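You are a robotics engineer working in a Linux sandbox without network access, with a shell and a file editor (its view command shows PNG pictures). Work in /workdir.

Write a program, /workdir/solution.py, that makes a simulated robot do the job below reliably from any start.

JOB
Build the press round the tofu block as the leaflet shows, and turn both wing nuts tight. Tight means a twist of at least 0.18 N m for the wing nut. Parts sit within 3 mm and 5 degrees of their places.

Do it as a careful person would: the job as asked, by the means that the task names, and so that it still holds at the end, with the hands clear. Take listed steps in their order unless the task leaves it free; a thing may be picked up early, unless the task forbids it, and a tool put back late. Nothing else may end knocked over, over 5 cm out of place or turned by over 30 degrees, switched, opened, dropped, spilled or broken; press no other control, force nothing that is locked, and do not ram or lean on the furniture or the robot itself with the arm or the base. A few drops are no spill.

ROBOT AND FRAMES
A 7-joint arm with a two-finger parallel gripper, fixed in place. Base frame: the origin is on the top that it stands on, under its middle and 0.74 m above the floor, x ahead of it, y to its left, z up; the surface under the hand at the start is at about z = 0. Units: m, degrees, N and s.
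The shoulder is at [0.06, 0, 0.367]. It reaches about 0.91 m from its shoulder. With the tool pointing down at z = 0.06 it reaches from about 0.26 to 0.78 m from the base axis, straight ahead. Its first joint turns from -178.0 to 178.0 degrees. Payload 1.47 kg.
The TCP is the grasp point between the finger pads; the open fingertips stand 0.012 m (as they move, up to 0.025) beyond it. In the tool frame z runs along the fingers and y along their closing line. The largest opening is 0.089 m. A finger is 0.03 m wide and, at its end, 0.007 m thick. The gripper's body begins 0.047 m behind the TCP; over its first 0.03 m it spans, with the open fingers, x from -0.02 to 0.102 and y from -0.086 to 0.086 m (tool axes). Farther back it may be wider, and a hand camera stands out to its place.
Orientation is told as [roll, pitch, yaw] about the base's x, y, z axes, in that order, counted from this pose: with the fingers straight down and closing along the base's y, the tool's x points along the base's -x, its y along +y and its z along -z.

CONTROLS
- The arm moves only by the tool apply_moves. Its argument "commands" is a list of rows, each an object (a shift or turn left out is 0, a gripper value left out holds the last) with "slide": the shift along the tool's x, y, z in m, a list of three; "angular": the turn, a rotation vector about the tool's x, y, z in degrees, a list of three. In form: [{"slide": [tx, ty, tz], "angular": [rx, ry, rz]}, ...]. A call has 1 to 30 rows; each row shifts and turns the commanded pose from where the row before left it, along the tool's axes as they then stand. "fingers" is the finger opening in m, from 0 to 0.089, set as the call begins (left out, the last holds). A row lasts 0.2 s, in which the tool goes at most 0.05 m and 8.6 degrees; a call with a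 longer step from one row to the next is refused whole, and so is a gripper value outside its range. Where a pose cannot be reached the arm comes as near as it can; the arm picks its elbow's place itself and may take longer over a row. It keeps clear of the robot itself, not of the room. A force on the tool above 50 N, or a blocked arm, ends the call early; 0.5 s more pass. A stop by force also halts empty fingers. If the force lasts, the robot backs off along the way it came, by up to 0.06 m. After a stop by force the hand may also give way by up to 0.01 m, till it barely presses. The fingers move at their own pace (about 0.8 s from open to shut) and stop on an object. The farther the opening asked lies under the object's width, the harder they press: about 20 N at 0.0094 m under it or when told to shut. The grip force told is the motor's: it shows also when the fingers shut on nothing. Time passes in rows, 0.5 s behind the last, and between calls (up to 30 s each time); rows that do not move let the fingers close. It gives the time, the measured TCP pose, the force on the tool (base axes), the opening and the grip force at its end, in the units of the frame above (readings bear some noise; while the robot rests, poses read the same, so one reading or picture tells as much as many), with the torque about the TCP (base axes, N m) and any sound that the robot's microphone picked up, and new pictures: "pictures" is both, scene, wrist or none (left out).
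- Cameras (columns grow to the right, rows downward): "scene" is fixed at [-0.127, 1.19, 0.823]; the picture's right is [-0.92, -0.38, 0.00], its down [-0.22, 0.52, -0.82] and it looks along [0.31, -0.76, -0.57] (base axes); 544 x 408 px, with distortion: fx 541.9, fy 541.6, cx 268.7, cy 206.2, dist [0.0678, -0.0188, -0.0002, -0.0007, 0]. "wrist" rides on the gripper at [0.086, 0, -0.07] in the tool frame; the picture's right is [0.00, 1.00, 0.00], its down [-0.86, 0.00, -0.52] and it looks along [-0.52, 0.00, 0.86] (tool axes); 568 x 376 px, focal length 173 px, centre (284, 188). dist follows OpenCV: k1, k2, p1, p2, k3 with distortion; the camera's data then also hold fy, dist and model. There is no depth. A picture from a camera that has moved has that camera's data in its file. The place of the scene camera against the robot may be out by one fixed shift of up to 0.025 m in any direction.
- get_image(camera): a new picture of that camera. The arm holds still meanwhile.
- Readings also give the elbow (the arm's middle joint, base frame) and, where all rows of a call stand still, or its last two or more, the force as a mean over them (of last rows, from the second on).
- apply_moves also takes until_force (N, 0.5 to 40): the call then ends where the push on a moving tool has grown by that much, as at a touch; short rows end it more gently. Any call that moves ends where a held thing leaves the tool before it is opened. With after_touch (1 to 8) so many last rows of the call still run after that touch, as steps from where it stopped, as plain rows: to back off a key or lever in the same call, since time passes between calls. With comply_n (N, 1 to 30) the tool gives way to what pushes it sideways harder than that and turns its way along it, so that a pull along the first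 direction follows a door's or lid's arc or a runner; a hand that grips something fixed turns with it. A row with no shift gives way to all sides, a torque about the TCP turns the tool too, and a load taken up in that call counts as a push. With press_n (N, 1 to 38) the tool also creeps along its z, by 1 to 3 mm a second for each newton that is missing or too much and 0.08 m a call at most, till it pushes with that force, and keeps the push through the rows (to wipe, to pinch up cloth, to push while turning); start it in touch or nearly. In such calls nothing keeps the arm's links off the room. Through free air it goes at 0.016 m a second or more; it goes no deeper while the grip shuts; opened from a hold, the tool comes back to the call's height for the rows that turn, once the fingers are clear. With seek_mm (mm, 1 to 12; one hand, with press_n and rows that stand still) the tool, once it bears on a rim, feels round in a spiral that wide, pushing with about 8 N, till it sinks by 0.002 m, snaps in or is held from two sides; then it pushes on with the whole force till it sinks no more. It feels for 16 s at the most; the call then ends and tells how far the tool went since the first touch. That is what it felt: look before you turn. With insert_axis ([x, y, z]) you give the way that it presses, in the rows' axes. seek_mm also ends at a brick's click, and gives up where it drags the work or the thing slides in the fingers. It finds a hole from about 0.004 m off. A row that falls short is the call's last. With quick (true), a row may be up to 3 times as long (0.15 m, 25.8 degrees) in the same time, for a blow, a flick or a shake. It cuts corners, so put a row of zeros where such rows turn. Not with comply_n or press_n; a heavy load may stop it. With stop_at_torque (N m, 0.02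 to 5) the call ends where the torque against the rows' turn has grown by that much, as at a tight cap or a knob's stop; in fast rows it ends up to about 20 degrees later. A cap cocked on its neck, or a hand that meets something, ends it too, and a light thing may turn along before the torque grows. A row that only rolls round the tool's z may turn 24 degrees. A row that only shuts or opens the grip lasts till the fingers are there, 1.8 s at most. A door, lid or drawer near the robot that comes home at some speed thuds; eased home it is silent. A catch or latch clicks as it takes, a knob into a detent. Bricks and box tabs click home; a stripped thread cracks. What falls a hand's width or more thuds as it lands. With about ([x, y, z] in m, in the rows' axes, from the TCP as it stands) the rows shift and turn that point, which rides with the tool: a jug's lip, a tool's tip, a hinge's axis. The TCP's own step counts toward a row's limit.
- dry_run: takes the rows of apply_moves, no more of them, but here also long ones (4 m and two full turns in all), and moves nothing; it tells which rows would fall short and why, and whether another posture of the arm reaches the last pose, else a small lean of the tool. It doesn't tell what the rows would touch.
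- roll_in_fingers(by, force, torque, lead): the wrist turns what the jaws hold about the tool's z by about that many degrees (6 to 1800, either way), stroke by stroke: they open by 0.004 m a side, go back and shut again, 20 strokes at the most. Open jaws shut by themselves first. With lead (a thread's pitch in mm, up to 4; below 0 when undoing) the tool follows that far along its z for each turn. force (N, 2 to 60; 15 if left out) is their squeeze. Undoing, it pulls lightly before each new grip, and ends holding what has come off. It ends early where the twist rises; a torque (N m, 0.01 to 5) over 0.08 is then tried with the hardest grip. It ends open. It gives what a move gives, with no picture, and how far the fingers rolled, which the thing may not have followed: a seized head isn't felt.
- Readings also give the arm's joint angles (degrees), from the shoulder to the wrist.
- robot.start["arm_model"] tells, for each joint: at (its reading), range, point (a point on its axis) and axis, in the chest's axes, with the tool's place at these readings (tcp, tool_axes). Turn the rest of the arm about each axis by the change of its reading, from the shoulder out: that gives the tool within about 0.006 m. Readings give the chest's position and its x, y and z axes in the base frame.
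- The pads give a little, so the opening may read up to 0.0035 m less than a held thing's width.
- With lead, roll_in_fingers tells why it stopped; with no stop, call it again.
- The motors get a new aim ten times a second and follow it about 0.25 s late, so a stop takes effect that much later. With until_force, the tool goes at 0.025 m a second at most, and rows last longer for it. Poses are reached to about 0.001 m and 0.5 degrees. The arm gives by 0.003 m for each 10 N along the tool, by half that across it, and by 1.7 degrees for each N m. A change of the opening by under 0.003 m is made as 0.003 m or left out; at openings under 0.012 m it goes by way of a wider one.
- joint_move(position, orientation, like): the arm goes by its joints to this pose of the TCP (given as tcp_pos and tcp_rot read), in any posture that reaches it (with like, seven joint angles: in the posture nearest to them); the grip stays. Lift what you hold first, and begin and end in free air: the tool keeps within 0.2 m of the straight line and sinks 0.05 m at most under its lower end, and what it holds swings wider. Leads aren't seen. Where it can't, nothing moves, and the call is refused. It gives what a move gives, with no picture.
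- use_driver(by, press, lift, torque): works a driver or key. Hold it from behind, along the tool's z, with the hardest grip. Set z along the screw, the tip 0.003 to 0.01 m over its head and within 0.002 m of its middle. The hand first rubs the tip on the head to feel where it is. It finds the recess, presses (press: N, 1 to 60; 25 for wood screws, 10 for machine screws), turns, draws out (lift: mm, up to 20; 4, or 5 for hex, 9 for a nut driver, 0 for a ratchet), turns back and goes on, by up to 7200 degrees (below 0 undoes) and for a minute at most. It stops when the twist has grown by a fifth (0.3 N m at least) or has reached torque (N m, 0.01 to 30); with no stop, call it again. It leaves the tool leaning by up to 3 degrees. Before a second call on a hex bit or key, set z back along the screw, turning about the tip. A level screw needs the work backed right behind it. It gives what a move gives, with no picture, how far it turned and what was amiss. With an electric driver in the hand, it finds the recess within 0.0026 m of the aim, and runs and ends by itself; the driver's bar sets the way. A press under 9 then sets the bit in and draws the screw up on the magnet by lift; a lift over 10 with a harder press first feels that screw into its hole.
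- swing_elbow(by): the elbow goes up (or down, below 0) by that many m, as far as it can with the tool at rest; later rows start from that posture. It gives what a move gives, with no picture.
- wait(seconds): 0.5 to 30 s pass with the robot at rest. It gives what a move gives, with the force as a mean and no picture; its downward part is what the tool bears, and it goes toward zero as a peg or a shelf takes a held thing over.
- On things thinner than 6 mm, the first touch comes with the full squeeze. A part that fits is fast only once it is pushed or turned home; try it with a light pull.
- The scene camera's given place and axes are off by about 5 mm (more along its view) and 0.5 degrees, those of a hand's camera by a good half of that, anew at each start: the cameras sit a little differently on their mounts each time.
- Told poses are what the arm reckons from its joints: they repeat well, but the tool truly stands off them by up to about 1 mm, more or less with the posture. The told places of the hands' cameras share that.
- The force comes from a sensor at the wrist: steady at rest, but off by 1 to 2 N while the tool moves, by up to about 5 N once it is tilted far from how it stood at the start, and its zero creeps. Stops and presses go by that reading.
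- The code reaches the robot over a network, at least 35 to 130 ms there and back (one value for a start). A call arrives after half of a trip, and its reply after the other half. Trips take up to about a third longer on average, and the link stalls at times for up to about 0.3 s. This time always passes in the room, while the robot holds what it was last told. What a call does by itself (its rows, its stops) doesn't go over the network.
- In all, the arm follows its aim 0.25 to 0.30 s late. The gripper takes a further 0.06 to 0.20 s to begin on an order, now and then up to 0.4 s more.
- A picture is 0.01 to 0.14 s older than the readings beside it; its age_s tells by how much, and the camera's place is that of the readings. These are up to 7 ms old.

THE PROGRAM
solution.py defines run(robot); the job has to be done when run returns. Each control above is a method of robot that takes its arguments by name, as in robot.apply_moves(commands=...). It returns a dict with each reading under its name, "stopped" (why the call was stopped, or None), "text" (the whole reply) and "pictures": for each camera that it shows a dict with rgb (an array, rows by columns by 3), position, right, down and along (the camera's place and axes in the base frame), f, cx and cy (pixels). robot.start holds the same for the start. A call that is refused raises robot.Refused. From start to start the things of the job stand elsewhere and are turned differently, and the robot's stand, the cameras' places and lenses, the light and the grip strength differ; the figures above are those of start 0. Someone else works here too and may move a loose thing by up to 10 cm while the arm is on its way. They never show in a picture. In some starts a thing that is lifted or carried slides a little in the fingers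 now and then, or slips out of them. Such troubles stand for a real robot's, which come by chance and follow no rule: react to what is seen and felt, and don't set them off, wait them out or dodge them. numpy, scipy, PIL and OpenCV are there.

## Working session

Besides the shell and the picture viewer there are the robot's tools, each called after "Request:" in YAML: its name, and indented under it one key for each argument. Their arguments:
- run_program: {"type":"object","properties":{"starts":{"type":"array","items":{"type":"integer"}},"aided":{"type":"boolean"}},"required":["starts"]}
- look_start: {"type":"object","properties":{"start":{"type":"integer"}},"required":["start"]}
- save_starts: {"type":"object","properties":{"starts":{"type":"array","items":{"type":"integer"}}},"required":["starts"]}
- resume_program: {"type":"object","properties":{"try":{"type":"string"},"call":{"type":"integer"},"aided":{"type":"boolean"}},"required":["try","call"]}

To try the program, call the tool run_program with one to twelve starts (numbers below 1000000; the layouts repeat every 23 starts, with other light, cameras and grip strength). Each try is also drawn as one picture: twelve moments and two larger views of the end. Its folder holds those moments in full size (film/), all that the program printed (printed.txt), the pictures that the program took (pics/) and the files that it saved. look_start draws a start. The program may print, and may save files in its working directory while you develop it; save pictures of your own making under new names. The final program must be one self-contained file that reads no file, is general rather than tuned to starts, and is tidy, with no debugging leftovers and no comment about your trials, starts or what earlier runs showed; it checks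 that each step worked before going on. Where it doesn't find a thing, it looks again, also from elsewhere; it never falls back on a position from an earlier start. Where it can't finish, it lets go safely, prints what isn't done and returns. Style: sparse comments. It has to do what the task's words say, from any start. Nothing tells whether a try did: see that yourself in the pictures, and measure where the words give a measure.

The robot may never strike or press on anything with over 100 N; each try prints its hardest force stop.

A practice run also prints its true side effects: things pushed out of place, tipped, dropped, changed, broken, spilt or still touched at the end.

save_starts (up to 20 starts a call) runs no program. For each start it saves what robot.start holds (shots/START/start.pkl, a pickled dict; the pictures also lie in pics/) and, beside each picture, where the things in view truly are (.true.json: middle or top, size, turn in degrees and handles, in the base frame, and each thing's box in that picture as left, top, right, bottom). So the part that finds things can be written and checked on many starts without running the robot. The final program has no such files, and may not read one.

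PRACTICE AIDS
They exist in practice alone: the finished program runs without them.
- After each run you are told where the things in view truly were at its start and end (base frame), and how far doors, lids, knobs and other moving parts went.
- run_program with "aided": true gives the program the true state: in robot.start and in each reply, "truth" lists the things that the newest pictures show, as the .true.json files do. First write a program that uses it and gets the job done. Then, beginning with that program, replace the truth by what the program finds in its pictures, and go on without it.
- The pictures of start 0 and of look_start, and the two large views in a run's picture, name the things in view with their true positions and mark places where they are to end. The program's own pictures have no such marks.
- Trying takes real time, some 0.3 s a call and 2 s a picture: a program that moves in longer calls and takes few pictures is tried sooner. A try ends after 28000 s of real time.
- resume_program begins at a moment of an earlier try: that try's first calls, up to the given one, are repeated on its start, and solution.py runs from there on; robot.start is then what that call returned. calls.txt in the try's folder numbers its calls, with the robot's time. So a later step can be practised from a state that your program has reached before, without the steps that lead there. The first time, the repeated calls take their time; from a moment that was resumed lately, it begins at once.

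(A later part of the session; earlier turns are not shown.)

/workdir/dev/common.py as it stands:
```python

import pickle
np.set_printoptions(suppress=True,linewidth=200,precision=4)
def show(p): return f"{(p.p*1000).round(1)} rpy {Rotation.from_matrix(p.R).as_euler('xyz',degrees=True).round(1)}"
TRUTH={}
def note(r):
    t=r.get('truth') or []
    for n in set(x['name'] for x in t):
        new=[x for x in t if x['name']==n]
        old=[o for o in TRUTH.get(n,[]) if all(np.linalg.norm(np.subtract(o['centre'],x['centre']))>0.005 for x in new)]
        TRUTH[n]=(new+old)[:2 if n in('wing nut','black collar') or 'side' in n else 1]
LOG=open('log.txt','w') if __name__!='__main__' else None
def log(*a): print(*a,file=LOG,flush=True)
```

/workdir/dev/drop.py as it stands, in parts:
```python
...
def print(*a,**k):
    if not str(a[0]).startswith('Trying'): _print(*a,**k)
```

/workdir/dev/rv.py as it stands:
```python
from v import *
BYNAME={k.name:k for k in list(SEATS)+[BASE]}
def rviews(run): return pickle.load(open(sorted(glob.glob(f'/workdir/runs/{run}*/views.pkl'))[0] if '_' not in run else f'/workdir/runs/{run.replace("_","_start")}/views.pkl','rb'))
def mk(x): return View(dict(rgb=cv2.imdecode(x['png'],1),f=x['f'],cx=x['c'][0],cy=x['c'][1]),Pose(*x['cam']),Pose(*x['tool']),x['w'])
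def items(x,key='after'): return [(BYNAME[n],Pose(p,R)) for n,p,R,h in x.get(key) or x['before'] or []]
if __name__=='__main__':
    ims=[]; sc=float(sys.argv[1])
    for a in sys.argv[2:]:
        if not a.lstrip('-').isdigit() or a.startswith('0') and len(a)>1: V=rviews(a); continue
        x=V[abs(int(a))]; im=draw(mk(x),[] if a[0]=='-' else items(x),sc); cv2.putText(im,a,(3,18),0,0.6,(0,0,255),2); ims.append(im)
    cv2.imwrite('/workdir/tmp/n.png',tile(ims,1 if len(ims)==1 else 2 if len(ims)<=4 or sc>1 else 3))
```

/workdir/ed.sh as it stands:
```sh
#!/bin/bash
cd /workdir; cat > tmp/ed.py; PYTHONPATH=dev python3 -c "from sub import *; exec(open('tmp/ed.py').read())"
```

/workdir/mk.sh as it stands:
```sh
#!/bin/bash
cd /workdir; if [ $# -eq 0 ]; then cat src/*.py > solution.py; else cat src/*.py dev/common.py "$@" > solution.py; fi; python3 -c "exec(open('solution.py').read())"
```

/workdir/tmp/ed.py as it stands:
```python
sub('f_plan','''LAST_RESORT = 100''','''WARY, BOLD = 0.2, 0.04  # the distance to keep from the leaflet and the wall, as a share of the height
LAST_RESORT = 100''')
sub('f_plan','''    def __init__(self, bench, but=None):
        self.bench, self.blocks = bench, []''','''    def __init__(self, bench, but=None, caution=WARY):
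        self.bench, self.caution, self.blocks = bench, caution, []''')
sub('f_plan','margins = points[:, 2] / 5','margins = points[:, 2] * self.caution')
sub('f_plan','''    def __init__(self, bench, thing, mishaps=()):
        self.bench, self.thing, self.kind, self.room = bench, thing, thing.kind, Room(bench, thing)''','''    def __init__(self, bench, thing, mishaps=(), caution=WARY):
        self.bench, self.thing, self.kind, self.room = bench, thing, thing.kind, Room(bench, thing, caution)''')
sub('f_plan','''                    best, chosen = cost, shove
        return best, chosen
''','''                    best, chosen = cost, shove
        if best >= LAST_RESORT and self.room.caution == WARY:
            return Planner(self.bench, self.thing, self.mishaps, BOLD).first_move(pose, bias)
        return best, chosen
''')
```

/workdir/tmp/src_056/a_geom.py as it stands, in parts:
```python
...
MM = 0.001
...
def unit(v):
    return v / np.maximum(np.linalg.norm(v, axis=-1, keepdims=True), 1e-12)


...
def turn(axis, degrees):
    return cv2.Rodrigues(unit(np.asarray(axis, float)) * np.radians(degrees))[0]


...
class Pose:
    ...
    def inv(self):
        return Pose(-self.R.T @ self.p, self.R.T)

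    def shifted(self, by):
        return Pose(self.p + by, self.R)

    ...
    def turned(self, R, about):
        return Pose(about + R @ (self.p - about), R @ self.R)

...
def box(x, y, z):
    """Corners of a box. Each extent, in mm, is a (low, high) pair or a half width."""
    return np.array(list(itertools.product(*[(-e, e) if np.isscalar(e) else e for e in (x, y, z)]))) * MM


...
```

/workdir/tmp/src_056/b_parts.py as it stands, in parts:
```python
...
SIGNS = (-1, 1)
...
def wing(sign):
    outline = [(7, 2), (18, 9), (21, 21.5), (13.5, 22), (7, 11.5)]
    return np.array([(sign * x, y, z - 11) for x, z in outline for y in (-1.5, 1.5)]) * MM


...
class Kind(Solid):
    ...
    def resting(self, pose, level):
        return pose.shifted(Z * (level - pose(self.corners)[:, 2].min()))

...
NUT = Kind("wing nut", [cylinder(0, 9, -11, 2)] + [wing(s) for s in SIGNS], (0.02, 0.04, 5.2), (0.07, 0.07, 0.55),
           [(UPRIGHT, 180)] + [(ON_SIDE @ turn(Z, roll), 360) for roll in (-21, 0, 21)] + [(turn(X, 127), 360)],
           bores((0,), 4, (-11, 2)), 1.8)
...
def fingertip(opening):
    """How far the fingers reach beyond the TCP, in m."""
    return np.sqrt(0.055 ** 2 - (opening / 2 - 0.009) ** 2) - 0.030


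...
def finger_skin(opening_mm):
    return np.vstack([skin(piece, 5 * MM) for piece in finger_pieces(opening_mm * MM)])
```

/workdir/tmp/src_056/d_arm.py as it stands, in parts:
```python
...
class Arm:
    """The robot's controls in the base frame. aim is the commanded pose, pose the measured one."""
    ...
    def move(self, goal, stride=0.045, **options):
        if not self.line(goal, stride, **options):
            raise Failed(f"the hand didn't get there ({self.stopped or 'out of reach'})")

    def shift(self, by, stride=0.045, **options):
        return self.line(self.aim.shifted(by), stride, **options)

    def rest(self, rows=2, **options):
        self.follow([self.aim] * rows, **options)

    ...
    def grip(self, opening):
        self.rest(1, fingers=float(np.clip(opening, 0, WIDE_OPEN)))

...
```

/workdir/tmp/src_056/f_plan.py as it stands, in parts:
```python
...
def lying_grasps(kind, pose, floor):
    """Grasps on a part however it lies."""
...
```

Request:
run_program:
  starts: [100,104]
  aided: true

```text
start 100: the program ran to its end; ended at 295 s after 124 calls; force stops 0; side effects: none; picture: runs/057_start100/film.png
truly, at the start (base frame, m): tofu press base middle [0.351, 0.279, 0.07], turned -91.0 degrees; tofu block middle [0.214, 0.039, 0.028], turned -89.0 degrees; long mould side middle [0.198, 0.561, 0.041], turned -90.0 degrees; short mould side middle [0.348, 0.561, 0.037], turned -90.0 degrees; black collar middle [0.277, 0.085, 0.016], turned -13.0 degrees; long mould side middle [0.273, 0.561, 0.041], turned -90.0 degrees; short mould side middle [0.423, 0.562, 0.037], turned -90.0 degrees; black collar middle [0.359, 0.031, 0.016], turned -16.0 degrees; press lid middle [0.255, -0.209, 0.028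], turned -51.0 degrees; press bar middle [0.411, -0.033, 0.018], turned -89.0 degrees; wing nut middle [0.462, -0.078, 0.019], turned -127.0 degrees; wing nut middle [0.309, -0.076, 0.019], turned 120.0 degrees; tofu press leaflet middle [0.597, 0.278, 0.133], turned -91.0 degrees; green board middle [0.313, 0.581, 0.011], turned -90.0 degrees
truly, at the end (base frame, m): tofu press base middle [0.351, 0.279, 0.07], turned -91.0 degrees; tofu block middle [0.214, 0.039, 0.028], turned -89.0 degrees; long mould side middle [0.198, 0.561, 0.041], turned -90.0 degrees; short mould side middle [0.348, 0.561, 0.037], turned -90.0 degrees; black collar middle [0.277, 0.085, 0.016], turned -13.0 degrees; long mould side middle [0.273, 0.561, 0.041], turned -90.0 degrees; short mould side middle [0.423, 0.562, 0.037], turned -90.0 degrees; black collar middle [0.359, 0.031, 0.016], turned -16.0 degrees; press lid middle [0.255, -0.21, 0.028], turned -51.0 degrees; press bar middle [0.398, -0.061, 0.018], turned -90.0 degrees; wing nut middle [0.481, -0.045, 0.011], turned -60.0 degrees; wing nut middle [0.285, -0.08, 0.021], turned 45.0 degrees; teal board middle [0.311, -0.034, 0.005], turned -89.0 degrees
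no lying nut
((-14,), 0) X
((3, -14), 0) X
cpu 94 pics 41 clock 295.3

start 104: the program ran to its end; ended at 581 s after 224 calls; force stops 0; side effects: none; picture: runs/057_start104/film.png
truly, at the start (base frame, m): tofu press base middle [0.302, 0.333, 0.07], turned -89.0 degrees; tofu block middle [0.208, 0.104, 0.028], turned -89.0 degrees; long mould side middle [0.198, 0.62, 0.041], turned -90.0 degrees; short mould side middle [0.348, 0.62, 0.037], turned -90.0 degrees; black collar middle [0.273, 0.112, 0.016], turned -173.0 degrees; long mould side middle [0.273, 0.62, 0.041], turned -90.0 degrees; short mould side middle [0.423, 0.62, 0.037], turned -90.0 degrees; black collar middle [0.456, 0.059, 0.016], turned 22.0 degrees; press lid middle [0.235, -0.077, 0.03], turned 34.0 degrees; press bar middle [0.404, 0.031, 0.018], turned -89.0 degrees; wing nut middle [0.461, -0.063, 0.019], turned 126.0 degrees; wing nut middle [0.362, -0.139, 0.009], turned 105.0 degrees; tofu press leaflet middle [0.59, 0.388, 0.133], turned -90.0 degrees
truly, at the end (base frame, m): tofu press base middle [0.302, 0.333, 0.07], turned -89.0 degrees; tofu block middle [0.208, 0.104, 0.028], turned -89.0 degrees; long mould side middle [0.198, 0.62, 0.041], turned -90.0 degrees; short mould side middle [0.348, 0.62, 0.037], turned -90.0 degrees; black collar middle [0.273, 0.112, 0.016], turned -173.0 degrees; long mould side middle [0.273, 0.62, 0.041], turned -90.0 degrees; short mould side middle [0.423, 0.62, 0.037], turned -90.0 degrees; black collar middle [0.456, 0.059, 0.016], turned 22.0 degrees; press lid middle [0.235, -0.077, 0.03], turned 34.0 degrees; press bar middle [0.406, 0.037, 0.018], turned -88.0 degrees; wing nut middle [0.49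, -0.078, 0.008], turned 115.0 degrees; wing nut middle [0.332, -0.176, 0.011], turned 107.0 degrees; teal board middle [0.304, 0.03, 0.005], turned -89.0 degrees
trouble the fingers didn't get down to the wing nut
trouble the wing nut isn't where it was
no lying nut
((-14,), 0) X
cpu 201 pics 77 clock 581.1
```

```bash
cd /workdir; grep -n "RESULT" -B9 runs/057_start100/log.txt | cut -c1-230; echo; grep -v "^ *[mj] " runs/057_start104/log.txt | grep -v "travel\|look_at" | sed -n 22,200p | cut -c1-200 | grep -v "lead\|recover\|find\|look_round"
```

```text
106- = recognise 0.6528 wing nut [307.3 -73.5  19.1] rpy [ 91.7  17.9 119.4]  TRUE d [0.3 0.5 0.1] yaw 120.0 tilt 90 v24
107-> reach_for wing nut [307.3 -73.5  19.1] rpy [ 91.7  17.9 119.4] . call 69
108-   m 70 2 [-0.1  0.3  6. ] {'fingers': 0.0509} t 173.3 [311.2 -71.4  57.5] [0.1, -0.1, -151.1] w 51.9 g 0.0 F [-0.2, -0.1, 0.3] T [0.01, -0.03, 0.0] 
109-   m 71 12 [ 0.   0.  22.1] {'until_force': 4} t 176.3 [310.6 -71.2  34.4] [0.0, -0.1, -151.1] w 51.9 g 0.1 F [-0.1, 0.0, 0.1] T [-0.01, 0.0, 0.0] 
110-   m 72 10 [0. 0. 7.] {'until_force': 3} t 178.1 [311.1 -71.5  33.6] [0.0, 0.0, -151.1] w 45.6 g 1.8 F [-0.6, -0.4, 5.8] T [-0.02, 0.03, 0.02] stopped in row 6: the force on the tool changed by as much a
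111-   m 73 1 [ 0.   0.  -0.8] {} t 178.9 [310.9 -71.7  33.9] [0.0, 0.0, -151.1] w 50.7 g 0.1 F [0.0, 0.1, 0.5] T [-0.02, 0.0, 0.0] 
112-  m 74 1 [0. 0. 0.] {'fingers': 0.0269} t 180.1 [311.2 -71.9  35.2] [0.1, 0.1, -151.1] w 26.4 g 0.0 F [0.0, -0.3, 7.6] T [-0.06, 0.04, 0.0] 
113-  m 75 2 [ 0.  0. -6.] {} t 181.2 [311.1 -71.4  39.4] [0.0, 0.0, -151.1] w 26.7 g 0.0 F [0.1, 0.0, 0.2] T [-0.01, 0.02, 0.01] 
114-  m 76 5 [0. 0. 0.] {} t 182.8 [310.9 -71.4  39.4] [0.0, 0.0, -151.1] w 26.7 g 0.1 F [0.1, -0.1, 0.1] T [0.01, 0.02, 0.01] 
115:RESULT ((-14,), 0) False roll 18 [(26.4, 0.0), (26.7, 0.1)] in tool [-4.  -0.  14.7] rpy [-88.3 -17.9 -90.5] v25
--
152-> reach_for wing nut [468.8 -38.1  19. ] rpy [  89.    19.9 -117.2] . call 99
153-   m 100 2 [ 0.  -0.1  6. ] {'fingers': 0.0505} t 240.3 [465.9 -36.2  57.1] [0.0, 0.1, -26.8] w 50.7 g 0.0 F [-0.3, 0.1, 0.2] T [-0.02, -0.04, 0.01] 
154-   m 101 11 [ 0.   0.  21.9] {'until_force': 4} t 243.0 [465.9 -36.1  35.5] [0.0, 0.1, -26.8] w 50.7 g 0.0 F [-0.3, 0.2, 0.2] T [-0.03, -0.03, 0.0] 
155-   m 102 10 [0. 0. 7.] {'until_force': 3} t 244.8 [465.6 -35.8  32.7] [0.0, 0.1, -26.8] w 50.7 g 0.4 F [-0.4, 0.0, 0.4] T [0.0, -0.03, 0.0] stopped in row 6: the force on the tool changed by as much a
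156-   m 103 1 [ 0.   0.  -0.8] {} t 245.6 [466.1 -35.7  34.1] [0.0, 0.1, -26.8] w 50.7 g 0.0 F [-0.2, 0.2, 0.3] T [-0.03, -0.03, 0.0] 
157-  m 104 1 [0. 0. 0.] {'fingers': 0.0435} t 246.8 [466.  -35.6  34. ] [0.0, 0.1, -26.8] w 43.5 g 0.0 F [-0.4, 0.2, 0.2] T [-0.04, -0.05, 0.0] 
158-  m 105 1 [0. 0. 0.] {'fingers': 0.0265} t 247.7 [466.5 -36.   35.1] [0.0, 0.0, -26.8] w 27.3 g 0.8 F [-0.4, -0.3, 2.9] T [0.0, -0.03, -0.01] 
159-  m 106 2 [ 0.  0. -6.] {} t 248.7 [465.2 -36.4  39.2] [0.0, 0.1, -26.8] w 26.7 g 0.0 F [-0.4, 0.1, 0.0] T [-0.01, -0.04, 0.0] 
160-  m 107 5 [0. 0. 0.] {} t 250.3 [465.4 -36.5  39.3] [0.0, 0.1, -26.8] w 26.7 g 0.1 F [-0.4, 0.0, -0.1] T [0.0, -0.05, 0.0] 
161:RESULT ((3, -14), 0) False roll 20 [(43.5, 0.0), (27.3, 0.8), (26.7, 0.1)] in tool [-4.  -0.  14.9] rpy [-91.  -19.9 -89.6] v34

> approach wing nut [460.5 -63.1  19.3] rpy [ 88.6  -0.5 126.3] . call 65
 = recognise 0.528 wing nut [456.4 -62.2  20.6] rpy [ 149.6  -25.1 -173. ]  TRUE d [-3.6 -1.2  1.6] yaw 126.0 tilt 90 v23
 = recognise 0.4354 wing nut [456.5 -72.   26.4] rpy [ 90.6 -48.4 -49.1]  TRUE d [ -3.5 -11.    7.4] yaw 126.0 tilt 90 v24
 = recognise 0.4389 wing nut [463.2 -66.1  21.8] rpy [ 89.2  30.3 137.2]  TRUE d [ 3.2 -5.1  2.8] yaw 126.0 tilt 90 v25
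 = recognise 0.5843 wing nut [459.6 -61.8  19.7] rpy [ 87.2  19.2 126.1]  TRUE d [-0.4 -0.8  0.7] yaw 126.0 tilt 90 v26
 = recognise 0.6518 wing nut [459.  -61.1  18.9] rpy [ 87.3  18.1 126.8]  TRUE d [-1.  -0.1 -0.1] yaw 126.0 tilt 90 v27
> reach_for wing nut [459.  -61.1  18.9] rpy [ 87.3  18.1 126.8] . call 80
! reach_for Failed("the fingers didn't get down to the wing nut")
> approach wing nut [451.2 -51.4  28.1] rpy [-17.8 -69.2 152.6] . call 96
 = recognise 0.461 wing nut [460.5 -54.2  18.4] rpy [-117.7    0.5 -127.7]  TRUE d [ 0.5  6.8 -0.6] yaw 126.0 tilt 90 v34
 = recognise 0.4642 wing nut [457.  -60.4  20.4] rpy [-102.8  -19.3  -56.8]  TRUE d [-3.   0.6  1.4] yaw 126.0 tilt 90 v35
 = recognise 0.6033 wing nut [458.7 -61.1  19. ] rpy [-89.4 -18.3 -53.4]  TRUE d [-1.3 -0.1 -0. ] yaw 126.0 tilt 90 v36
 = recognise 0.6432 wing nut [459.3 -61.5  18.9] rpy [-87.  -19.4 -52.4]  TRUE d [-0.7 -0.5 -0.1] yaw 126.0 tilt 90 v37
> push wing nut [459.3 -61.5  18.9] rpy [-87.  -19.4 -52.4] . call 109
 > reach_for wing nut [459.3 -61.5  18.9] rpy [-87.  -19.4 -52.4] . call 109
> approach wing nut [462.6 -61.2   9. ] rpy [ 85.2 -22.3 158.7] . call 127
 ! recognise Lost("the wing nut isn't where it was")
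! approach Lost("the wing nut isn't where it was")
> approach wing nut [435.8 -92.8  19. ] rpy [ 91.6  16.5 145.1] . call 147
 = recognise 0.676 wing nut [435.9 -93.   19.6] rpy [ 88.   18.3 144.5]  TRUE d [-0.1 -1.   0.6] yaw 144.0 tilt 90 v51
 = recognise 0.6957 wing nut [435.7 -92.7  19. ] rpy [ 89.2  18.3 145. ]  TRUE d [-0.3 -0.7 -0. ] yaw 144.0 tilt 90 v52
> push wing nut [435.7 -92.7  19. ] rpy [ 89.2  18.3 145. ] . call 152
 > reach_for wing nut [435.7 -92.7  19. ] rpy [ 89.2  18.3 145. ] . call 152
 > sweep -70 call 172
> approach wing nut [ 350.5 -177.9    9.1] rpy [ 96.  -15.2 106.3] . call 194
 = recognise 0.7214 wing nut [ 351.  -177.2    9. ] rpy [ 91.5 -18.1 106. ]  TRUE d [-1.  -0.2 -0. ] yaw 107.0 tilt 90 v68
 = recognise 0.71 wing nut [ 351.1 -177.2    9. ] rpy [ 90.9 -17.7 107. ]  TRUE d [-0.9 -0.2 -0. ] yaw 107.0 tilt 90 v69
> reach_for wing nut [ 351.1 -177.2    9. ] rpy [ 90.9 -17.7 107. ] . call 199
RESULT ((-14,), 0) False roll 18 [(26.9, 0.2), (26.4, 0.1)] in tool [-8.   0.  14.8] rpy [-89.1  17.7 -89.7] v70
```

```bash
cd /workdir; cat > dev/ng2.py <<'E'

def run(robot):
    arm=Arm(robot); ims=[]
    def snap(t):
        p=robot.get_image(camera='wrist')['pictures']['wrist']['rgb'][170:280,225:345,::-1]
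        im=cv2.resize(p,None,fx=2.5,fy=2.5,interpolation=cv2.INTER_CUBIC); cv2.putText(im,t,(3,18),0,0.6,(0,0,255),2); ims.append(im)
        print(t,round(arm.opening/MM,1),arm.squeeze,arm.force,round(arm.pose.p[2]/MM,1))
    snap('0'); _do(arm,snap)
    while len(ims)%4: ims.append(ims[0]*0)
    cv2.imwrite('seq.png',np.vstack([np.hstack(ims[i:i+4]) for i in range(0,len(ims),4)]))
E
cat > tmp/ch.py <<'E'
def _do(arm,snap):
    for w in 46.5,43.4,40.3,37.2,34.1,31:
        arm.grip(w*MM); snap(str(w))
        if w==37.2: arm.rest(10); snap('rest')
E
./mk.sh dev/ng2.py tmp/ch.py
```

```text
(no output)
```

Request:
resume_program:
  try: "057_start100"
  call: 103

```text
start 100: the program ran to its end; ended at 257 s after 15 calls; force stops 0; side effects: tp right is still touched; picture: runs/058_start100/film.png
truly, at the start (base frame, m): tofu press base middle [0.351, 0.279, 0.07], turned -91.0 degrees; tofu block middle [0.214, 0.039, 0.028], turned -89.0 degrees; long mould side middle [0.198, 0.561, 0.041], turned -90.0 degrees; short mould side middle [0.348, 0.561, 0.037], turned -90.0 degrees; black collar middle [0.277, 0.085, 0.016], turned -13.0 degrees; long mould side middle [0.273, 0.561, 0.041], turned -90.0 degrees; short mould side middle [0.423, 0.562, 0.037], turned -90.0 degrees; black collar middle [0.359, 0.031, 0.016], turned -16.0 degrees; press lid middle [0.255, -0.209, 0.028], turned -51.0 degrees; press bar middle [0.411, -0.033, 0.018], turned -89.0 degrees; wing nut middle [0.462, -0.078, 0.019], turned -127.0 degrees; wing nut middle [0.309, -0.076, 0.019], turned 120.0 degrees; tofu press leaflet middle [0.597, 0.278, 0.133], turned -91.0 degrees; green board middle [0.313, 0.581, 0.011], turned -90.0 degrees
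truly, at the end (base frame, m): tofu press base middle [0.351, 0.279, 0.07], turned -91.0 degrees; tofu block middle [0.214, 0.039, 0.028], turned -89.0 degrees; long mould side middle [0.198, 0.561, 0.041], turned -90.0 degrees; short mould side middle [0.348, 0.561, 0.037], turned -90.0 degrees; black collar middle [0.277, 0.085, 0.016], turned -13.0 degrees; long mould side middle [0.273, 0.561, 0.041], turned -90.0 degrees; short mould side middle [0.423, 0.562, 0.037], turned -90.0 degrees; black collar middle [0.359, 0.031, 0.016], turned -16.0 degrees; press lid middle [0.255, -0.21, 0.028], turned -51.0 degrees; press bar middle [0.398, -0.061, 0.018], turned -90.0 degrees; wing nut middle [0.483, -0.044, 0.011], turned -54.0 degrees; wing nut middle [0.285, -0.08, 0.021], turned 45.0 degrees; teal board middle [0.311, -0.034, 0.005], turned -89.0 degrees; tofu press leaflet middle [0.597, 0.278, 0.133], turned -91.0 degrees
0 50.7 0.1 [-0.2  0.2  0.3] 34.0
46.5 46.8 0.1 [-0.3  0.3  0.2] 33.9
43.4 43.5 0.0 [-0.3  0.3  0.2] 33.9
40.3 40.8 0.0 [-0.1 -0.3  1.1] 34.2
37.2 36.9 0.3 [1.1 1.7 2.5] 34.5
rest 36.9 0.3 [1.3 1.5 2.6] 34.5
34.1 33.3 0.1 [-0.2  0.1  3.7] 34.7
31 31.5 1.2 [-0.9 -0.3  3.4] 34.8
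```

View /workdir/runs/058_start100/seq.png

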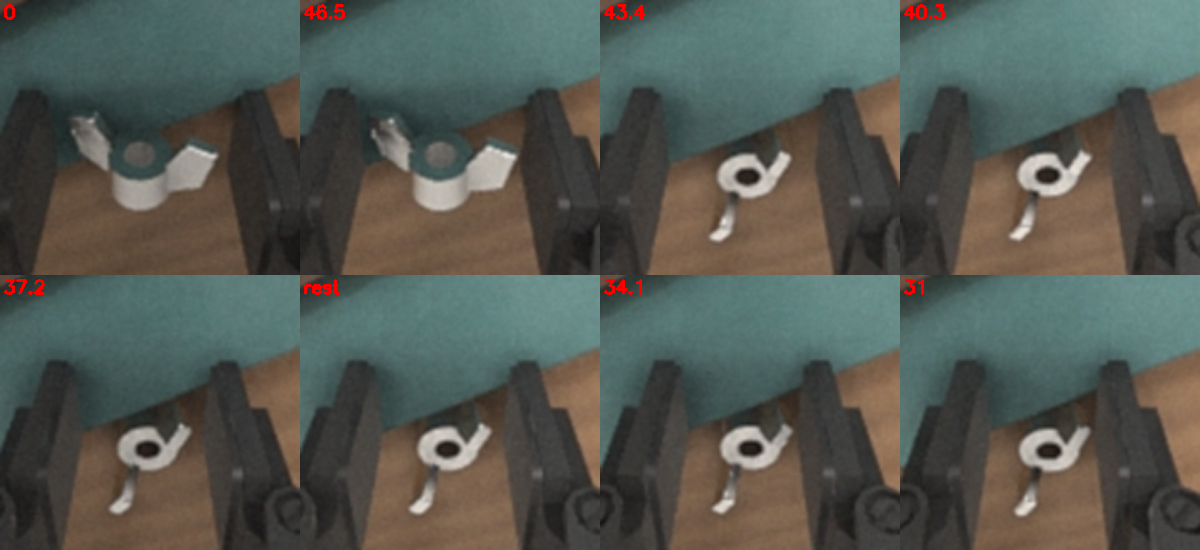

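Request:
resume_program:
  try: "057_start100"
  call: 73

```text
start 100: the program ran to its end; ended at 189 s after 15 calls; force stops 0; side effects: tp right is still touched; tp nut1 is still touched; picture: runs/059_start100/film.png
truly, at the start (base frame, m): tofu press base middle [0.351, 0.279, 0.07], turned -91.0 degrees; tofu block middle [0.214, 0.039, 0.028], turned -89.0 degrees; long mould side middle [0.198, 0.561, 0.041], turned -90.0 degrees; short mould side middle [0.348, 0.561, 0.037], turned -90.0 degrees; black collar middle [0.277, 0.085, 0.016], turned -13.0 degrees; long mould side middle [0.273, 0.561, 0.041], turned -90.0 degrees; short mould side middle [0.423, 0.562, 0.037], turned -90.0 degrees; black collar middle [0.359, 0.031, 0.016], turned -16.0 degrees; press lid middle [0.255, -0.209, 0.028], turned -51.0 degrees; press bar middle [0.411, -0.033, 0.018], turned -89.0 degrees; wing nut middle [0.462, -0.078, 0.019], turned -127.0 degrees; wing nut middle [0.309, -0.076, 0.019], turned 120.0 degrees; tofu press leaflet middle [0.597, 0.278, 0.133], turned -91.0 degrees; green board middle [0.313, 0.581, 0.011], turned -90.0 degrees
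truly, at the end (base frame, m): tofu press base middle [0.351, 0.279, 0.07], turned -91.0 degrees; tofu block middle [0.214, 0.039, 0.028], turned -89.0 degrees; long mould side middle [0.198, 0.561, 0.041], turned -90.0 degrees; short mould side middle [0.348, 0.561, 0.037], turned -90.0 degrees; black collar middle [0.277, 0.085, 0.016], turned -13.0 degrees; long mould side middle [0.273, 0.561, 0.041], turned -90.0 degrees; short mould side middle [0.423, 0.562, 0.037], turned -90.0 degrees; black collar middle [0.359, 0.031, 0.016], turned -16.0 degrees; press lid middle [0.255, -0.209, 0.028], turned -51.0 degrees; press bar middle [0.411, -0.033, 0.018], turned -89.0 degrees; wing nut middle [0.468, -0.038, 0.018], turned -118.0 degrees; wing nut middle [0.304, -0.076, 0.025], turned 100.0 degrees; teal board middle [0.311, -0.034, 0.005], turned -89.0 degrees; tofu press leaflet middle [0.597, 0.278, 0.133], turned -91.0 degrees
0 50.7 0.1 [0.  0.1 0.5] 33.8
46.5 46.8 0.1 [-0.2  0.1  0.5] 33.7
43.4 43.5 0.0 [0.  0.2 0.6] 33.8
40.3 40.8 0.4 [-0.1  0.2  2.1] 34.1
37.2 40.8 15.2 [0.  0.3 5.7] 34.2
rest 40.8 16.1 [-0.1  0.3  5.5] 34.2
34.1 40.8 15.9 [-0.1  0.4  5.6] 34.2
31 29.7 0.0 [0.1 0.5 1.5] 35.0
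```

View /workdir/runs/059_start100/seq.png

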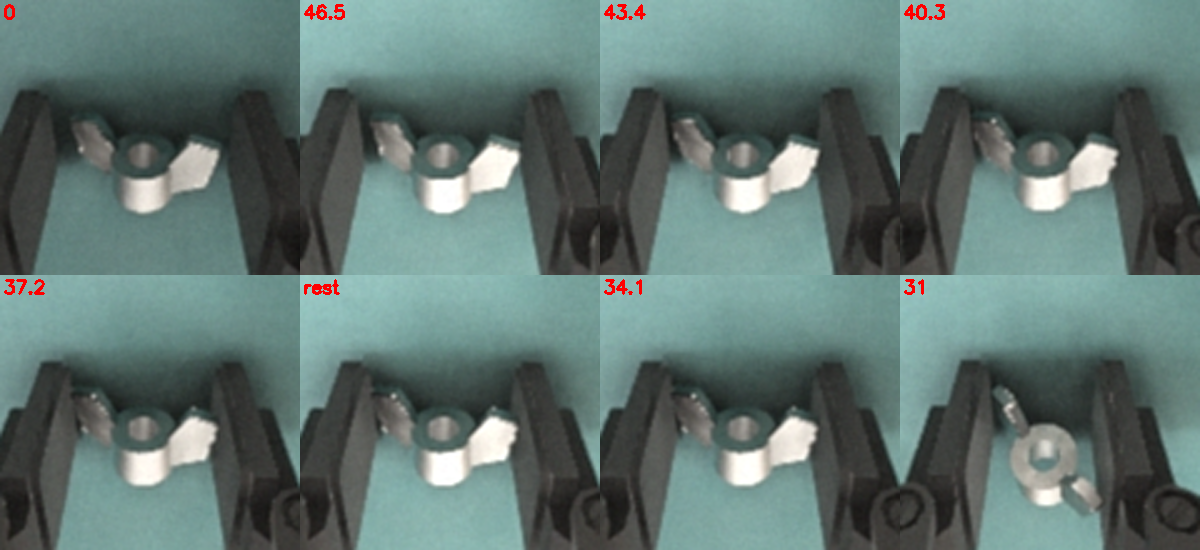

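```bash
cd /workdir; cat > tmp/ch.py <<'E'
def _do(arm,snap):
    arm.grip(36.5*MM); snap('36.5')
    arm.shift(16*MM*Z,4*MM); snap('lift')
    arm.rest(25); snap('rest')
    for w in 33,30,26.9:
        arm.grip(w*MM); snap(str(w))
    arm.rest(25); snap('rest')
E
./mk.sh dev/ng2.py tmp/ch.py; grep -n "RESULT" -B8 runs/057_start104/log.txt | cut -c1-230
```

```text
305-> reach_for wing nut [ 351.1 -177.2    9. ] rpy [ 90.9 -17.7 107. ] . call 199
306-   m 200 2 [ 0.1 -0.1  6. ] {'fingers': 0.0509} t 526.4 [ 359.  -174.9   46.9] [-0.1, -0.1, -162.6] w 51.5 g 0.1 F [-0.1, 0.1, 0.6] T [-0.01, 0.01, 0.03] 
307-   m 201 11 [ 0.   0.  21.9] {'until_force': 4} t 529.2 [ 358.7 -174.9   24.7] [-0.1, -0.1, -162.6] w 51.5 g 0.1 F [-0.2, 0.0, 0.5] T [0.0, -0.01, 0.03] 
308-   m 202 10 [0. 0. 7.] {'until_force': 3} t 530.8 [ 358.7 -175.    22.8] [0.0, 0.0, -162.5] w 51.5 g 0.1 F [-0.4, 0.1, 0.6] T [-0.02, -0.05, 0.03] stopped in row 5: the force on the tool changed by as much a
309-   m 203 1 [ 0.   0.  -0.8] {} t 531.6 [ 358.7 -175.1   23.9] [-0.1, -0.1, -162.6] w 51.5 g 0.1 F [-0.4, 0.0, 0.3] T [0.01, -0.03, 0.01] 
310-  m 204 1 [0. 0. 0.] {'fingers': 0.0269} t 532.8 [ 359.2 -175.5   24.9] [0.0, 0.0, -162.6] w 26.9 g 0.2 F [0.3, -1.0, 3.7] T [0.01, -0.02, 0.01] 
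311-  m 205 3 [ 0.  0. -6.] {} t 534.0 [ 358.3 -174.6   29.7] [-0.1, -0.1, -162.5] w 26.4 g 0.0 F [0.0, 0.1, 0.5] T [-0.03, 0.02, 0.02] 
312-  m 206 5 [0. 0. 0.] {} t 535.6 [ 358.3 -174.7   29.5] [-0.1, -0.1, -162.6] w 26.4 g 0.1 F [-0.4, -0.1, 0.1] T [0.0, -0.04, 0.02] 
313:RESULT ((-14,), 0) False roll 18 [(26.9, 0.2), (26.4, 0.1)] in tool [-8.   0.  14.8] rpy [-89.1  17.7 -89.7] v70
```

Request:
resume_program:
  try: "057_start100"
  call: 73

```text
start 100: the program ran to its end; ended at 198 s after 15 calls; force stops 0; side effects: tp nut1 is still touched; picture: runs/060_start100/film.png
truly, at the start (base frame, m): tofu press base middle [0.351, 0.279, 0.07], turned -91.0 degrees; tofu block middle [0.214, 0.039, 0.028], turned -89.0 degrees; long mould side middle [0.198, 0.561, 0.041], turned -90.0 degrees; short mould side middle [0.348, 0.561, 0.037], turned -90.0 degrees; black collar middle [0.277, 0.085, 0.016], turned -13.0 degrees; long mould side middle [0.273, 0.561, 0.041], turned -90.0 degrees; short mould side middle [0.423, 0.562, 0.037], turned -90.0 degrees; black collar middle [0.359, 0.031, 0.016], turned -16.0 degrees; press lid middle [0.255, -0.209, 0.028], turned -51.0 degrees; press bar middle [0.411, -0.033, 0.018], turned -89.0 degrees; wing nut middle [0.462, -0.078, 0.019], turned -127.0 degrees; wing nut middle [0.309, -0.076, 0.019], turned 120.0 degrees; tofu press leaflet middle [0.597, 0.278, 0.133], turned -91.0 degrees; green board middle [0.313, 0.581, 0.011], turned -90.0 degrees
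truly, at the end (base frame, m): tofu press base middle [0.351, 0.279, 0.07], turned -91.0 degrees; tofu block middle [0.214, 0.039, 0.028], turned -89.0 degrees; long mould side middle [0.198, 0.561, 0.041], turned -90.0 degrees; short mould side middle [0.348, 0.561, 0.037], turned -90.0 degrees; black collar middle [0.277, 0.085, 0.016], turned -13.0 degrees; long mould side middle [0.273, 0.561, 0.041], turned -90.0 degrees; short mould side middle [0.423, 0.562, 0.037], turned -90.0 degrees; black collar middle [0.359, 0.031, 0.016], turned -16.0 degrees; press lid middle [0.255, -0.21, 0.028], turned -51.0 degrees; press bar middle [0.411, -0.033, 0.018], turned -89.0 degrees; wing nut middle [0.468, -0.038, 0.019], turned -118.0 degrees; wing nut middle [0.307, -0.07, 0.022], turned 120.0 degrees; teal board middle [0.311, -0.034, 0.005], turned -89.0 degrees; tofu press leaflet middle [0.597, 0.278, 0.133], turned -91.0 degrees
0 50.7 0.1 [0.  0.1 0.5] 33.8
36.5 36.9 0.2 [0.1 0.1 0.9] 34.4
lift 36.9 0.7 [ 0.  -0.2  0.3] 51.3
rest 36.9 0.1 [0.1 0.  0.3] 51.0
33 32.7 0.3 [ 0.1 -0.2  0.3] 51.0
30 29.7 0.4 [0.  0.  0.3] 50.9
26.9 26.7 0.1 [ 0.2 -0.1  0.3] 50.9
rest 26.7 0.3 [-0.1  0.   0.2] 50.9
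```

```bash
cd /workdir; cat > tmp/ch.py <<'E'
def _do(arm,snap):
    for w in 43.4,40.3,37.2:
        arm.grip(w*MM)
    snap('37')
    arm.shift(16*MM*Z,4*MM); snap('lift')
    arm.rest(25); snap('rest')
    for w in 34,30.5,26.9:
        arm.grip(w*MM); snap(str(w))
    arm.rest(25); snap('rest')
E
./mk.sh dev/ng2.py tmp/ch.py
```

```text
(no output)
```

Request:
resume_program:
  try: "057_start100"
  call: 73

```text
start 100: the program ran to its end; ended at 200 s after 17 calls; force stops 0; side effects: tp nut1 is still touched; picture: runs/061_start100/film.png
truly, at the start (base frame, m): tofu press base middle [0.351, 0.279, 0.07], turned -91.0 degrees; tofu block middle [0.214, 0.039, 0.028], turned -89.0 degrees; long mould side middle [0.198, 0.561, 0.041], turned -90.0 degrees; short mould side middle [0.348, 0.561, 0.037], turned -90.0 degrees; black collar middle [0.277, 0.085, 0.016], turned -13.0 degrees; long mould side middle [0.273, 0.561, 0.041], turned -90.0 degrees; short mould side middle [0.423, 0.562, 0.037], turned -90.0 degrees; black collar middle [0.359, 0.031, 0.016], turned -16.0 degrees; press lid middle [0.255, -0.209, 0.028], turned -51.0 degrees; press bar middle [0.411, -0.033, 0.018], turned -89.0 degrees; wing nut middle [0.462, -0.078, 0.019], turned -127.0 degrees; wing nut middle [0.309, -0.076, 0.019], turned 120.0 degrees; tofu press leaflet middle [0.597, 0.278, 0.133], turned -91.0 degrees; green board middle [0.313, 0.581, 0.011], turned -90.0 degrees
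truly, at the end (base frame, m): tofu press base middle [0.351, 0.279, 0.07], turned -91.0 degrees; tofu block middle [0.214, 0.039, 0.028], turned -89.0 degrees; long mould side middle [0.198, 0.561, 0.041], turned -90.0 degrees; short mould side middle [0.348, 0.561, 0.037], turned -90.0 degrees; black collar middle [0.277, 0.085, 0.016], turned -13.0 degrees; long mould side middle [0.273, 0.561, 0.041], turned -90.0 degrees; short mould side middle [0.423, 0.562, 0.037], turned -90.0 degrees; black collar middle [0.359, 0.031, 0.016], turned -16.0 degrees; press lid middle [0.255, -0.21, 0.028], turned -51.0 degrees; press bar middle [0.411, -0.033, 0.018], turned -89.0 degrees; wing nut middle [0.468, -0.038, 0.019], turned -118.0 degrees; wing nut middle [0.306, -0.074, 0.026], turned 111.0 degrees; teal board middle [0.311, -0.034, 0.005], turned -89.0 degrees; tofu press leaflet middle [0.597, 0.278, 0.133], turned -91.0 degrees
0 50.7 0.1 [0.  0.1 0.5] 33.8
37 40.8 15.1 [ 0.4 -0.2  5.6] 34.2
lift 36.9 0.3 [ 0.  -0.5  0.1] 39.6
rest 36.9 0.0 [-0.1 -0.1  0.1] 39.8
34 33.9 0.1 [ 0.  -0.2  0.2] 39.7
30.5 30.9 0.6 [-0.2  0.3  0.5] 39.6
26.9 24.3 0.8 [-0.8  1.   2.6] 40.1
rest 24.3 0.7 [-0.5  1.2  2.3] 40.0
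```

```bash
cd /workdir; cat > tmp/ch.py <<'E'
def _do(arm,snap):
    tool=arm.aim; sk=finger_skin(41)
    new=tool.turned(turn(tool.x,-10),tool.p+tool.z*(fingertip(0.041)-8*MM))
    new=new.shifted(Z*(tool(sk)[:,2].min()-new(sk)[:,2].min()))
    arm.move(new,1*MM); snap('lean')
    arm.grip(27*MM)
    snap('27')
    arm.shift(16*MM*Z,4*MM); snap('lift')
    arm.rest(25); snap('rest')
E
./mk.sh dev/ng2.py tmp/ch.py
```

```text
(no output)
```

Request:
resume_program:
  try: "057_start100"
  call: 73

```text
start 100: the program ran to its end; ended at 189 s after 9 calls; force stops 0; side effects: tp nut1 is still touched; picture: runs/062_start100/film.png
truly, at the start (base frame, m): tofu press base middle [0.351, 0.279, 0.07], turned -91.0 degrees; tofu block middle [0.214, 0.039, 0.028], turned -89.0 degrees; long mould side middle [0.198, 0.561, 0.041], turned -90.0 degrees; short mould side middle [0.348, 0.561, 0.037], turned -90.0 degrees; black collar middle [0.277, 0.085, 0.016], turned -13.0 degrees; long mould side middle [0.273, 0.561, 0.041], turned -90.0 degrees; short mould side middle [0.423, 0.562, 0.037], turned -90.0 degrees; black collar middle [0.359, 0.031, 0.016], turned -16.0 degrees; press lid middle [0.255, -0.209, 0.028], turned -51.0 degrees; press bar middle [0.411, -0.033, 0.018], turned -89.0 degrees; wing nut middle [0.462, -0.078, 0.019], turned -127.0 degrees; wing nut middle [0.309, -0.076, 0.019], turned 120.0 degrees; tofu press leaflet middle [0.597, 0.278, 0.133], turned -91.0 degrees; green board middle [0.313, 0.581, 0.011], turned -90.0 degrees
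truly, at the end (base frame, m): tofu press base middle [0.351, 0.279, 0.07], turned -91.0 degrees; tofu block middle [0.214, 0.039, 0.028], turned -89.0 degrees; long mould side middle [0.198, 0.561, 0.041], turned -90.0 degrees; short mould side middle [0.348, 0.561, 0.037], turned -90.0 degrees; black collar middle [0.277, 0.085, 0.016], turned -13.0 degrees; long mould side middle [0.273, 0.561, 0.041], turned -90.0 degrees; short mould side middle [0.423, 0.562, 0.037], turned -90.0 degrees; black collar middle [0.359, 0.031, 0.016], turned -16.0 degrees; press lid middle [0.255, -0.21, 0.028], turned -51.0 degrees; press bar middle [0.411, -0.033, 0.018], turned -89.0 degrees; wing nut middle [0.468, -0.038, 0.019], turned -118.0 degrees; wing nut middle [0.309, -0.075, 0.034], turned 124.0 degrees; teal board middle [0.311, -0.034, 0.005], turned -89.0 degrees; tofu press leaflet middle [0.597, 0.278, 0.133], turned -91.0 degrees
0 50.7 0.1 [0.  0.1 0.5] 33.8
lean 50.7 0.0 [-0.9 -0.5  1.7] 37.6
27 41.7 27.9 [-0.3  0.1  2.3] 38.0
lift 41.7 28.4 [-0.1  0.  -0.2] 53.9
rest 41.7 27.9 [-0.1  0.1 -0.3] 53.8
```

View /workdir/runs/062_start100/seq.png

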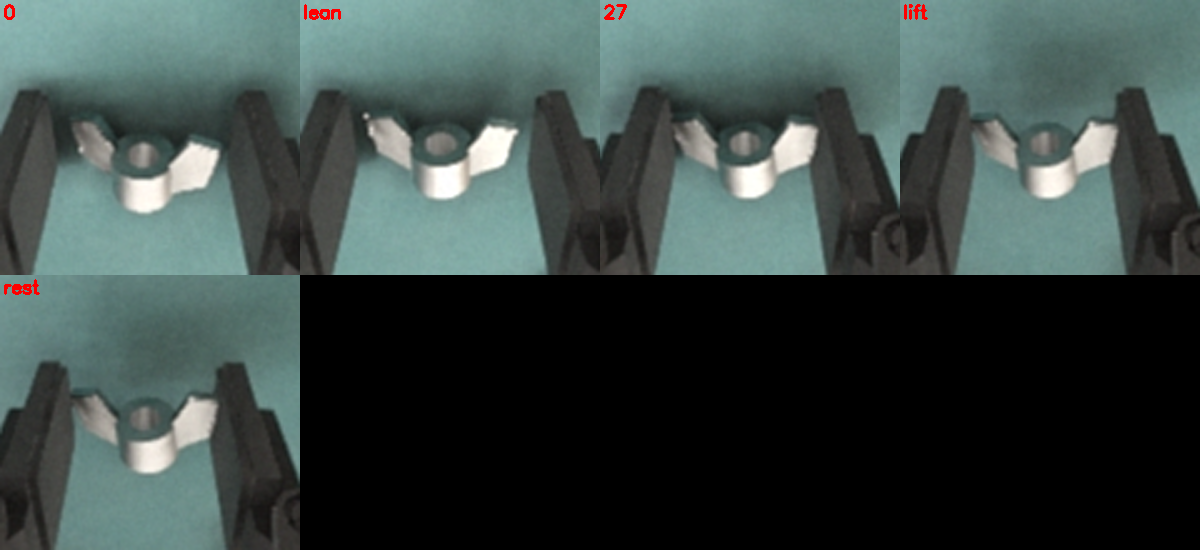

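```bash
cd /workdir; ./ed.sh <<'E'
sub('f_plan','''        return [(yaw % 180 > 0, turn(Z, start + yaw) @ Y) for yaw in range(0, 360, 15)]
''','''        lines = [(yaw % 180 > 0, turn(Z, start + yaw) @ Y) for yaw in range(0, 360, 15)]
        if kind is NUT and 0.15 < abs(pose.x[2]) < 0.75:  # Level pads tend to spin out a nut that rests on one wing.
            lines += [(False, sign * unit(pose.x + unit(pose.x * [1, 1, 0]))) for sign in SIGNS]
        return lines
''')
sub('f_plan','''            corners = tips(box(15, (low[1] / MM - 12, low[1] / MM, high[1] / MM, high[1] / MM + 12), (0,)))
''','''            corners = tips(soles)
''')
sub('f_plan','''        for pitch in pitches:
            tips = frame''','''        retreat = fingertip(high[1] - low[1]) - fingertip(high[1] - low[1] + 10 * MM)
        soles = np.vstack([box(15, (low[1] / MM - out, high[1] / MM + out), (-back / MM,))
                           for out, back in ((0, 0), (7, 0), (12, retreat))])
        for pitch in pitches:
            tips = frame''')
E
cat > dev/t57.py <<'E'
from v import *
fl=lambda p,m=0: np.zeros(np.shape(p)[:-1])
for roll in 0,10,14,16,18,20,23:
  for dz in -0.6,0,0.6:
    pose=NUT.resting(Pose([0.4,0,0],turn(X,90)@turn(Z,roll)),dz*MM)
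    G=sorted(lying_grasps(NUT,pose,fl),key=lambda g:g.cost); seen={}
    for g in G:
        t=pose@g.tool; lean=round(abs(np.degrees(np.arcsin(t.y[2]))))
        seen.setdefault(lean,f'lean {lean} cost {g.cost:.2f} w {g.width/MM:.1f} low {t(finger_skin(round(g.width/MM)))[:,2].min()/MM:.1f} {g.tool.inv().p.round(4)*1000}')
    print(roll,dz,' | '.join(seen.values()))
E
cd dev; python3 t57.py
```

```text
0 -0.6 lean 0 cost 0.13 w 42.0 low -0.0 [ 4.  -0.  15.3]
0 0 lean 0 cost 0.13 w 42.0 low -0.0 [ 4.  -0.  14.7]
0 0.6 lean 0 cost 0.13 w 42.0 low -0.0 [ 4.  -0.  14.1]
10 -0.6 lean 5 cost 0.24 w 42.1 low -0.0 [ 4.   0.  17.7] | lean 0 cost 0.53 w 41.9 low 0.0 [-4.  -0.  15.3]
10 0 lean 5 cost 0.24 w 42.1 low -0.0 [ 4.   0.  17.1] | lean 0 cost 0.53 w 41.9 low 0.0 [-4.   0.  14.7]
10 0.6 lean 5 cost 0.24 w 42.1 low -0.0 [ 4.   0.  16.5] | lean 0 cost 0.53 w 41.9 low 0.0 [-4.  -0.  14.1]
14 -0.6 lean 7 cost 0.29 w 42.1 low -0.0 [ 4.  -0.  18.7] | lean 0 cost 0.74 w 41.5 low -0.1 [ 4.  -0.  15.3]
14 0 lean 7 cost 0.34 w 42.1 low -0.0 [ 4.  -0.  18.1] | lean 0 cost 0.74 w 41.5 low -0.1 [ 4.  -0.  14.7]
14 0.6 lean 7 cost 0.34 w 42.1 low -0.0 [ 4.  -0.  17.4] | lean 0 cost 0.74 w 41.5 low -0.1 [ 4.  -0.  14.1]
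16 -0.6 lean 8 cost 0.29 w 42.0 low -0.0 [ 4.  -0.  19.2] | lean 0 cost 0.96 w 41.2 low -0.0 [-4.   0.  15.4]
16 0 lean 8 cost 0.34 w 42.0 low -0.0 [ 4.   0.  18.6] | lean 0 cost 0.96 w 41.2 low -0.0 [-4.  -0.  14.8]
16 0.6 lean 8 cost 0.40 w 42.0 low -0.0 [ 4.  -0.  17.9] | lean 0 cost 0.96 w 41.2 low -0.0 [-4.   0.  14.2]
18 -0.6 lean 9 cost 0.35 w 42.0 low 0.0 [ 4.  -0.  19.6] | lean 0 cost 1.15 w 40.9 low 0.0 [-4.   0.  15.4]
18 0 lean 9 cost 0.35 w 42.0 low 0.0 [ 4. -0. 19.] | lean 0 cost 1.15 w 40.9 low 0.0 [-4.  -0.  14.8]
18 0.6 lean 9 cost 0.40 w 42.0 low 0.0 [ 4.  -0.  18.4] | lean 0 cost 1.15 w 40.9 low 0.0 [-4.   0.  14.2]
20 -0.6 lean 10 cost 0.41 w 41.9 low 0.0 [ 4.  -0.  20.1] | lean 0 cost 1.35 w 40.5 low -0.1 [-4.   0.  15.4]
20 0 lean 10 cost 0.41 w 41.9 low 0.0 [ 4.   0.  19.5] | lean 0 cost 1.35 w 40.5 low -0.1 [-4.  -0.  14.8]
20 0.6 lean 10 cost 0.41 w 41.9 low 0.0 [ 4.  -0.  18.9] | lean 0 cost 1.35 w 40.5 low -0.1 [-4.  -0.  14.2]
23 -0.6 lean 11 cost 1.37 w 40.4 low 0.3 [ 4.  -0.7 20.4] | lean 0 cost 1.82 w 39.8 low 0.0 [-4.   0.  14.9]
23 0 lean 11 cost 0.50 w 41.8 low 0.0 [ 4.  -0.  19.6] | lean 0 cost 1.82 w 39.8 low 0.0 [-4.   0.  14.3]
23 0.6 lean 11 cost 0.51 w 41.8 low 0.0 [ 4. -0. 19.] | lean 0 cost 1.82 w 39.8 low 0.0 [-4.  -0.  13.7]
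```

```bash
cd /workdir; ./ed.sh <<'E'
sub('f_plan','''    return (skew / 15) ** 2 + (slope / 1.5) ** 2 + barely ** 4, within[:, 1].max() - width / 2, width
''','''    cost = (skew / (15 if flat_faces else 12)) ** 2 + (slope / 1.5) ** 2 + barely ** 4
    return cost, within[:, 1].max() - width / 2, width
''')
E
echo "_TRIALS=16;_VAR=[((-14,),0)]" > tmp/ch.py; ./mk.sh dev/trace.py dev/nutgrip.py tmp/ch.py; sed -n 112,135p runs/057_start104/log.txt | cut -c1-210;  cd dev; python3 rv.py 1.0 057_104 23 24 25 27 34 35
```

```text
 = recognise 0.4389 wing nut [463.2 -66.1  21.8] rpy [ 89.2  30.3 137.2]  TRUE d [ 3.2 -5.1  2.8] yaw 126.0 tilt 90 v25
 > travel [468.  -81.9 210. ] rpy [180.   -0.  -87.4] [468.  -81.9  57.4] rpy [180.   -0.  -87.4] [468.  -81.9  34.5] rpy [180.   -0.  -87.4] call 74
    m 75 6 [  0.   0. -82.] {} t 207.0 [459.4 -91.4 210.5] [-0.1, 0.2, 86.3] w 22.4 g 0.0 F [0.2, 0.2, 0.0] T [-0.03, 0.02, 0.01] 
    j 76 t 208.7 [468. -82. 210.] [  5.   0. -17. 138.   0.  42.  76.] [-41.  -0.  41.  -0.  -0.   0.   0.] w 22.4 g 0.2 
   m 77 5 [ 0.   0.  92.6] {'fingers': 0.0432} t 210.2 [467.8 -81.7 117.3] [0.2, 0.0, 92.4] w 43.2 g 0.0 F [0.0, 0.4, -0.1] T [-0.06, 0.01, 0.01] 
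 = recognise 0.5843 wing nut [459.6 -61.8  19.7] rpy [ 87.2  19.2 126.1]  TRUE d [-0.4 -0.8  0.7] yaw 126.0 tilt 90 v26
   m 79 10 [ 2.3  0.1 48. ] {'until_force': 6} t 214.8 [465.7 -80.2  69. ] [6.4, -9.5, 81.7] w 43.2 g 0.0 F [0.0, 0.1, 0.0] T [0.0, 0.01, 0.04] 
 = recognise 0.6518 wing nut [459.  -61.1  18.9] rpy [ 87.3  18.1 126.8]  TRUE d [-1.  -0.1 -0.1] yaw 126.0 tilt 90 v27
> reach_for wing nut [459.  -61.1  18.9] rpy [ 87.3  18.1 126.8] . call 80
   m 81 2 [ 0.4 -1.6  6. ] {'fingers': 0.0432} t 217.9 [466.3 -80.3  62.9] [7.2, -10.0, 82.3] w 43.2 g 0.1 F [0.0, 0.0, 0.2] T [-0.01, -0.01, 0.03] 
   m 82 18 [ 5.9  0.1 33.9] {'until_force': 4} t 222.1 [462.7 -79.5  33. ] [7.3, -9.9, 82.3] w 43.2 g 0.0 F [0.0, -0.2, 0.9] T [0.0, -0.02, 0.03] stopped in row 18: the force on the tool changed by as much 
! reach_for Failed("the fingers didn't get down to the wing nut")
> recover wing nut [459.  -61.1  18.9] rpy [ 87.3  18.1 126.8] call 82
   m 83 10 [ -31.2   22.5 -177. ] {} t 224.7 [462.6 -79.5 214. ] [7.1, -9.9, 82.3] w 43.2 g 0.1 F [0.1, -0.1, -0.1] T [0.02, 0.03, 0.03] 
   m 84 1 [0. 0. 0.] {'fingers': 0.089} t 226.1 [462.8 -79.2 214. ] [7.1, -10.0, 82.3] w 88.8 g 0.0 F [-0.2, 0.0, -0.1] T [0.01, -0.02, 0.02] 
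> find wing nut call 84
 > look_round [0.3014 0.3325 0.    ] 80 call 84
  > look_at [0.3014 0.3325 0.    ] -80 call 84
   > travel [261.8 361.8 250. ] rpy [180.   0. -26.] call 84
      j 85 t 228.8 [261. 362. 250.] [ 51.  -5.  10. 136.   1.  49.  86.] [-0.  0.  0. -0. -0.  0.  0.] w 88.8 g 0.1 
  > look_at [0.3014 0.3325 0.    ] 80 call 86
   > travel [341.5 303.9 250. ] rpy [180.   0. 134.] call 86
      j 87 t 233.2 [342. 304. 250.] [ 57.  -5. -10. 136.  -1.  49. -86.] [-10.   0.  10.  -0.   1.   0.  -1.] w 88.8 g 0.1 
 > look_round [0.3117 0.6394 0.    ] 80 call 88
```

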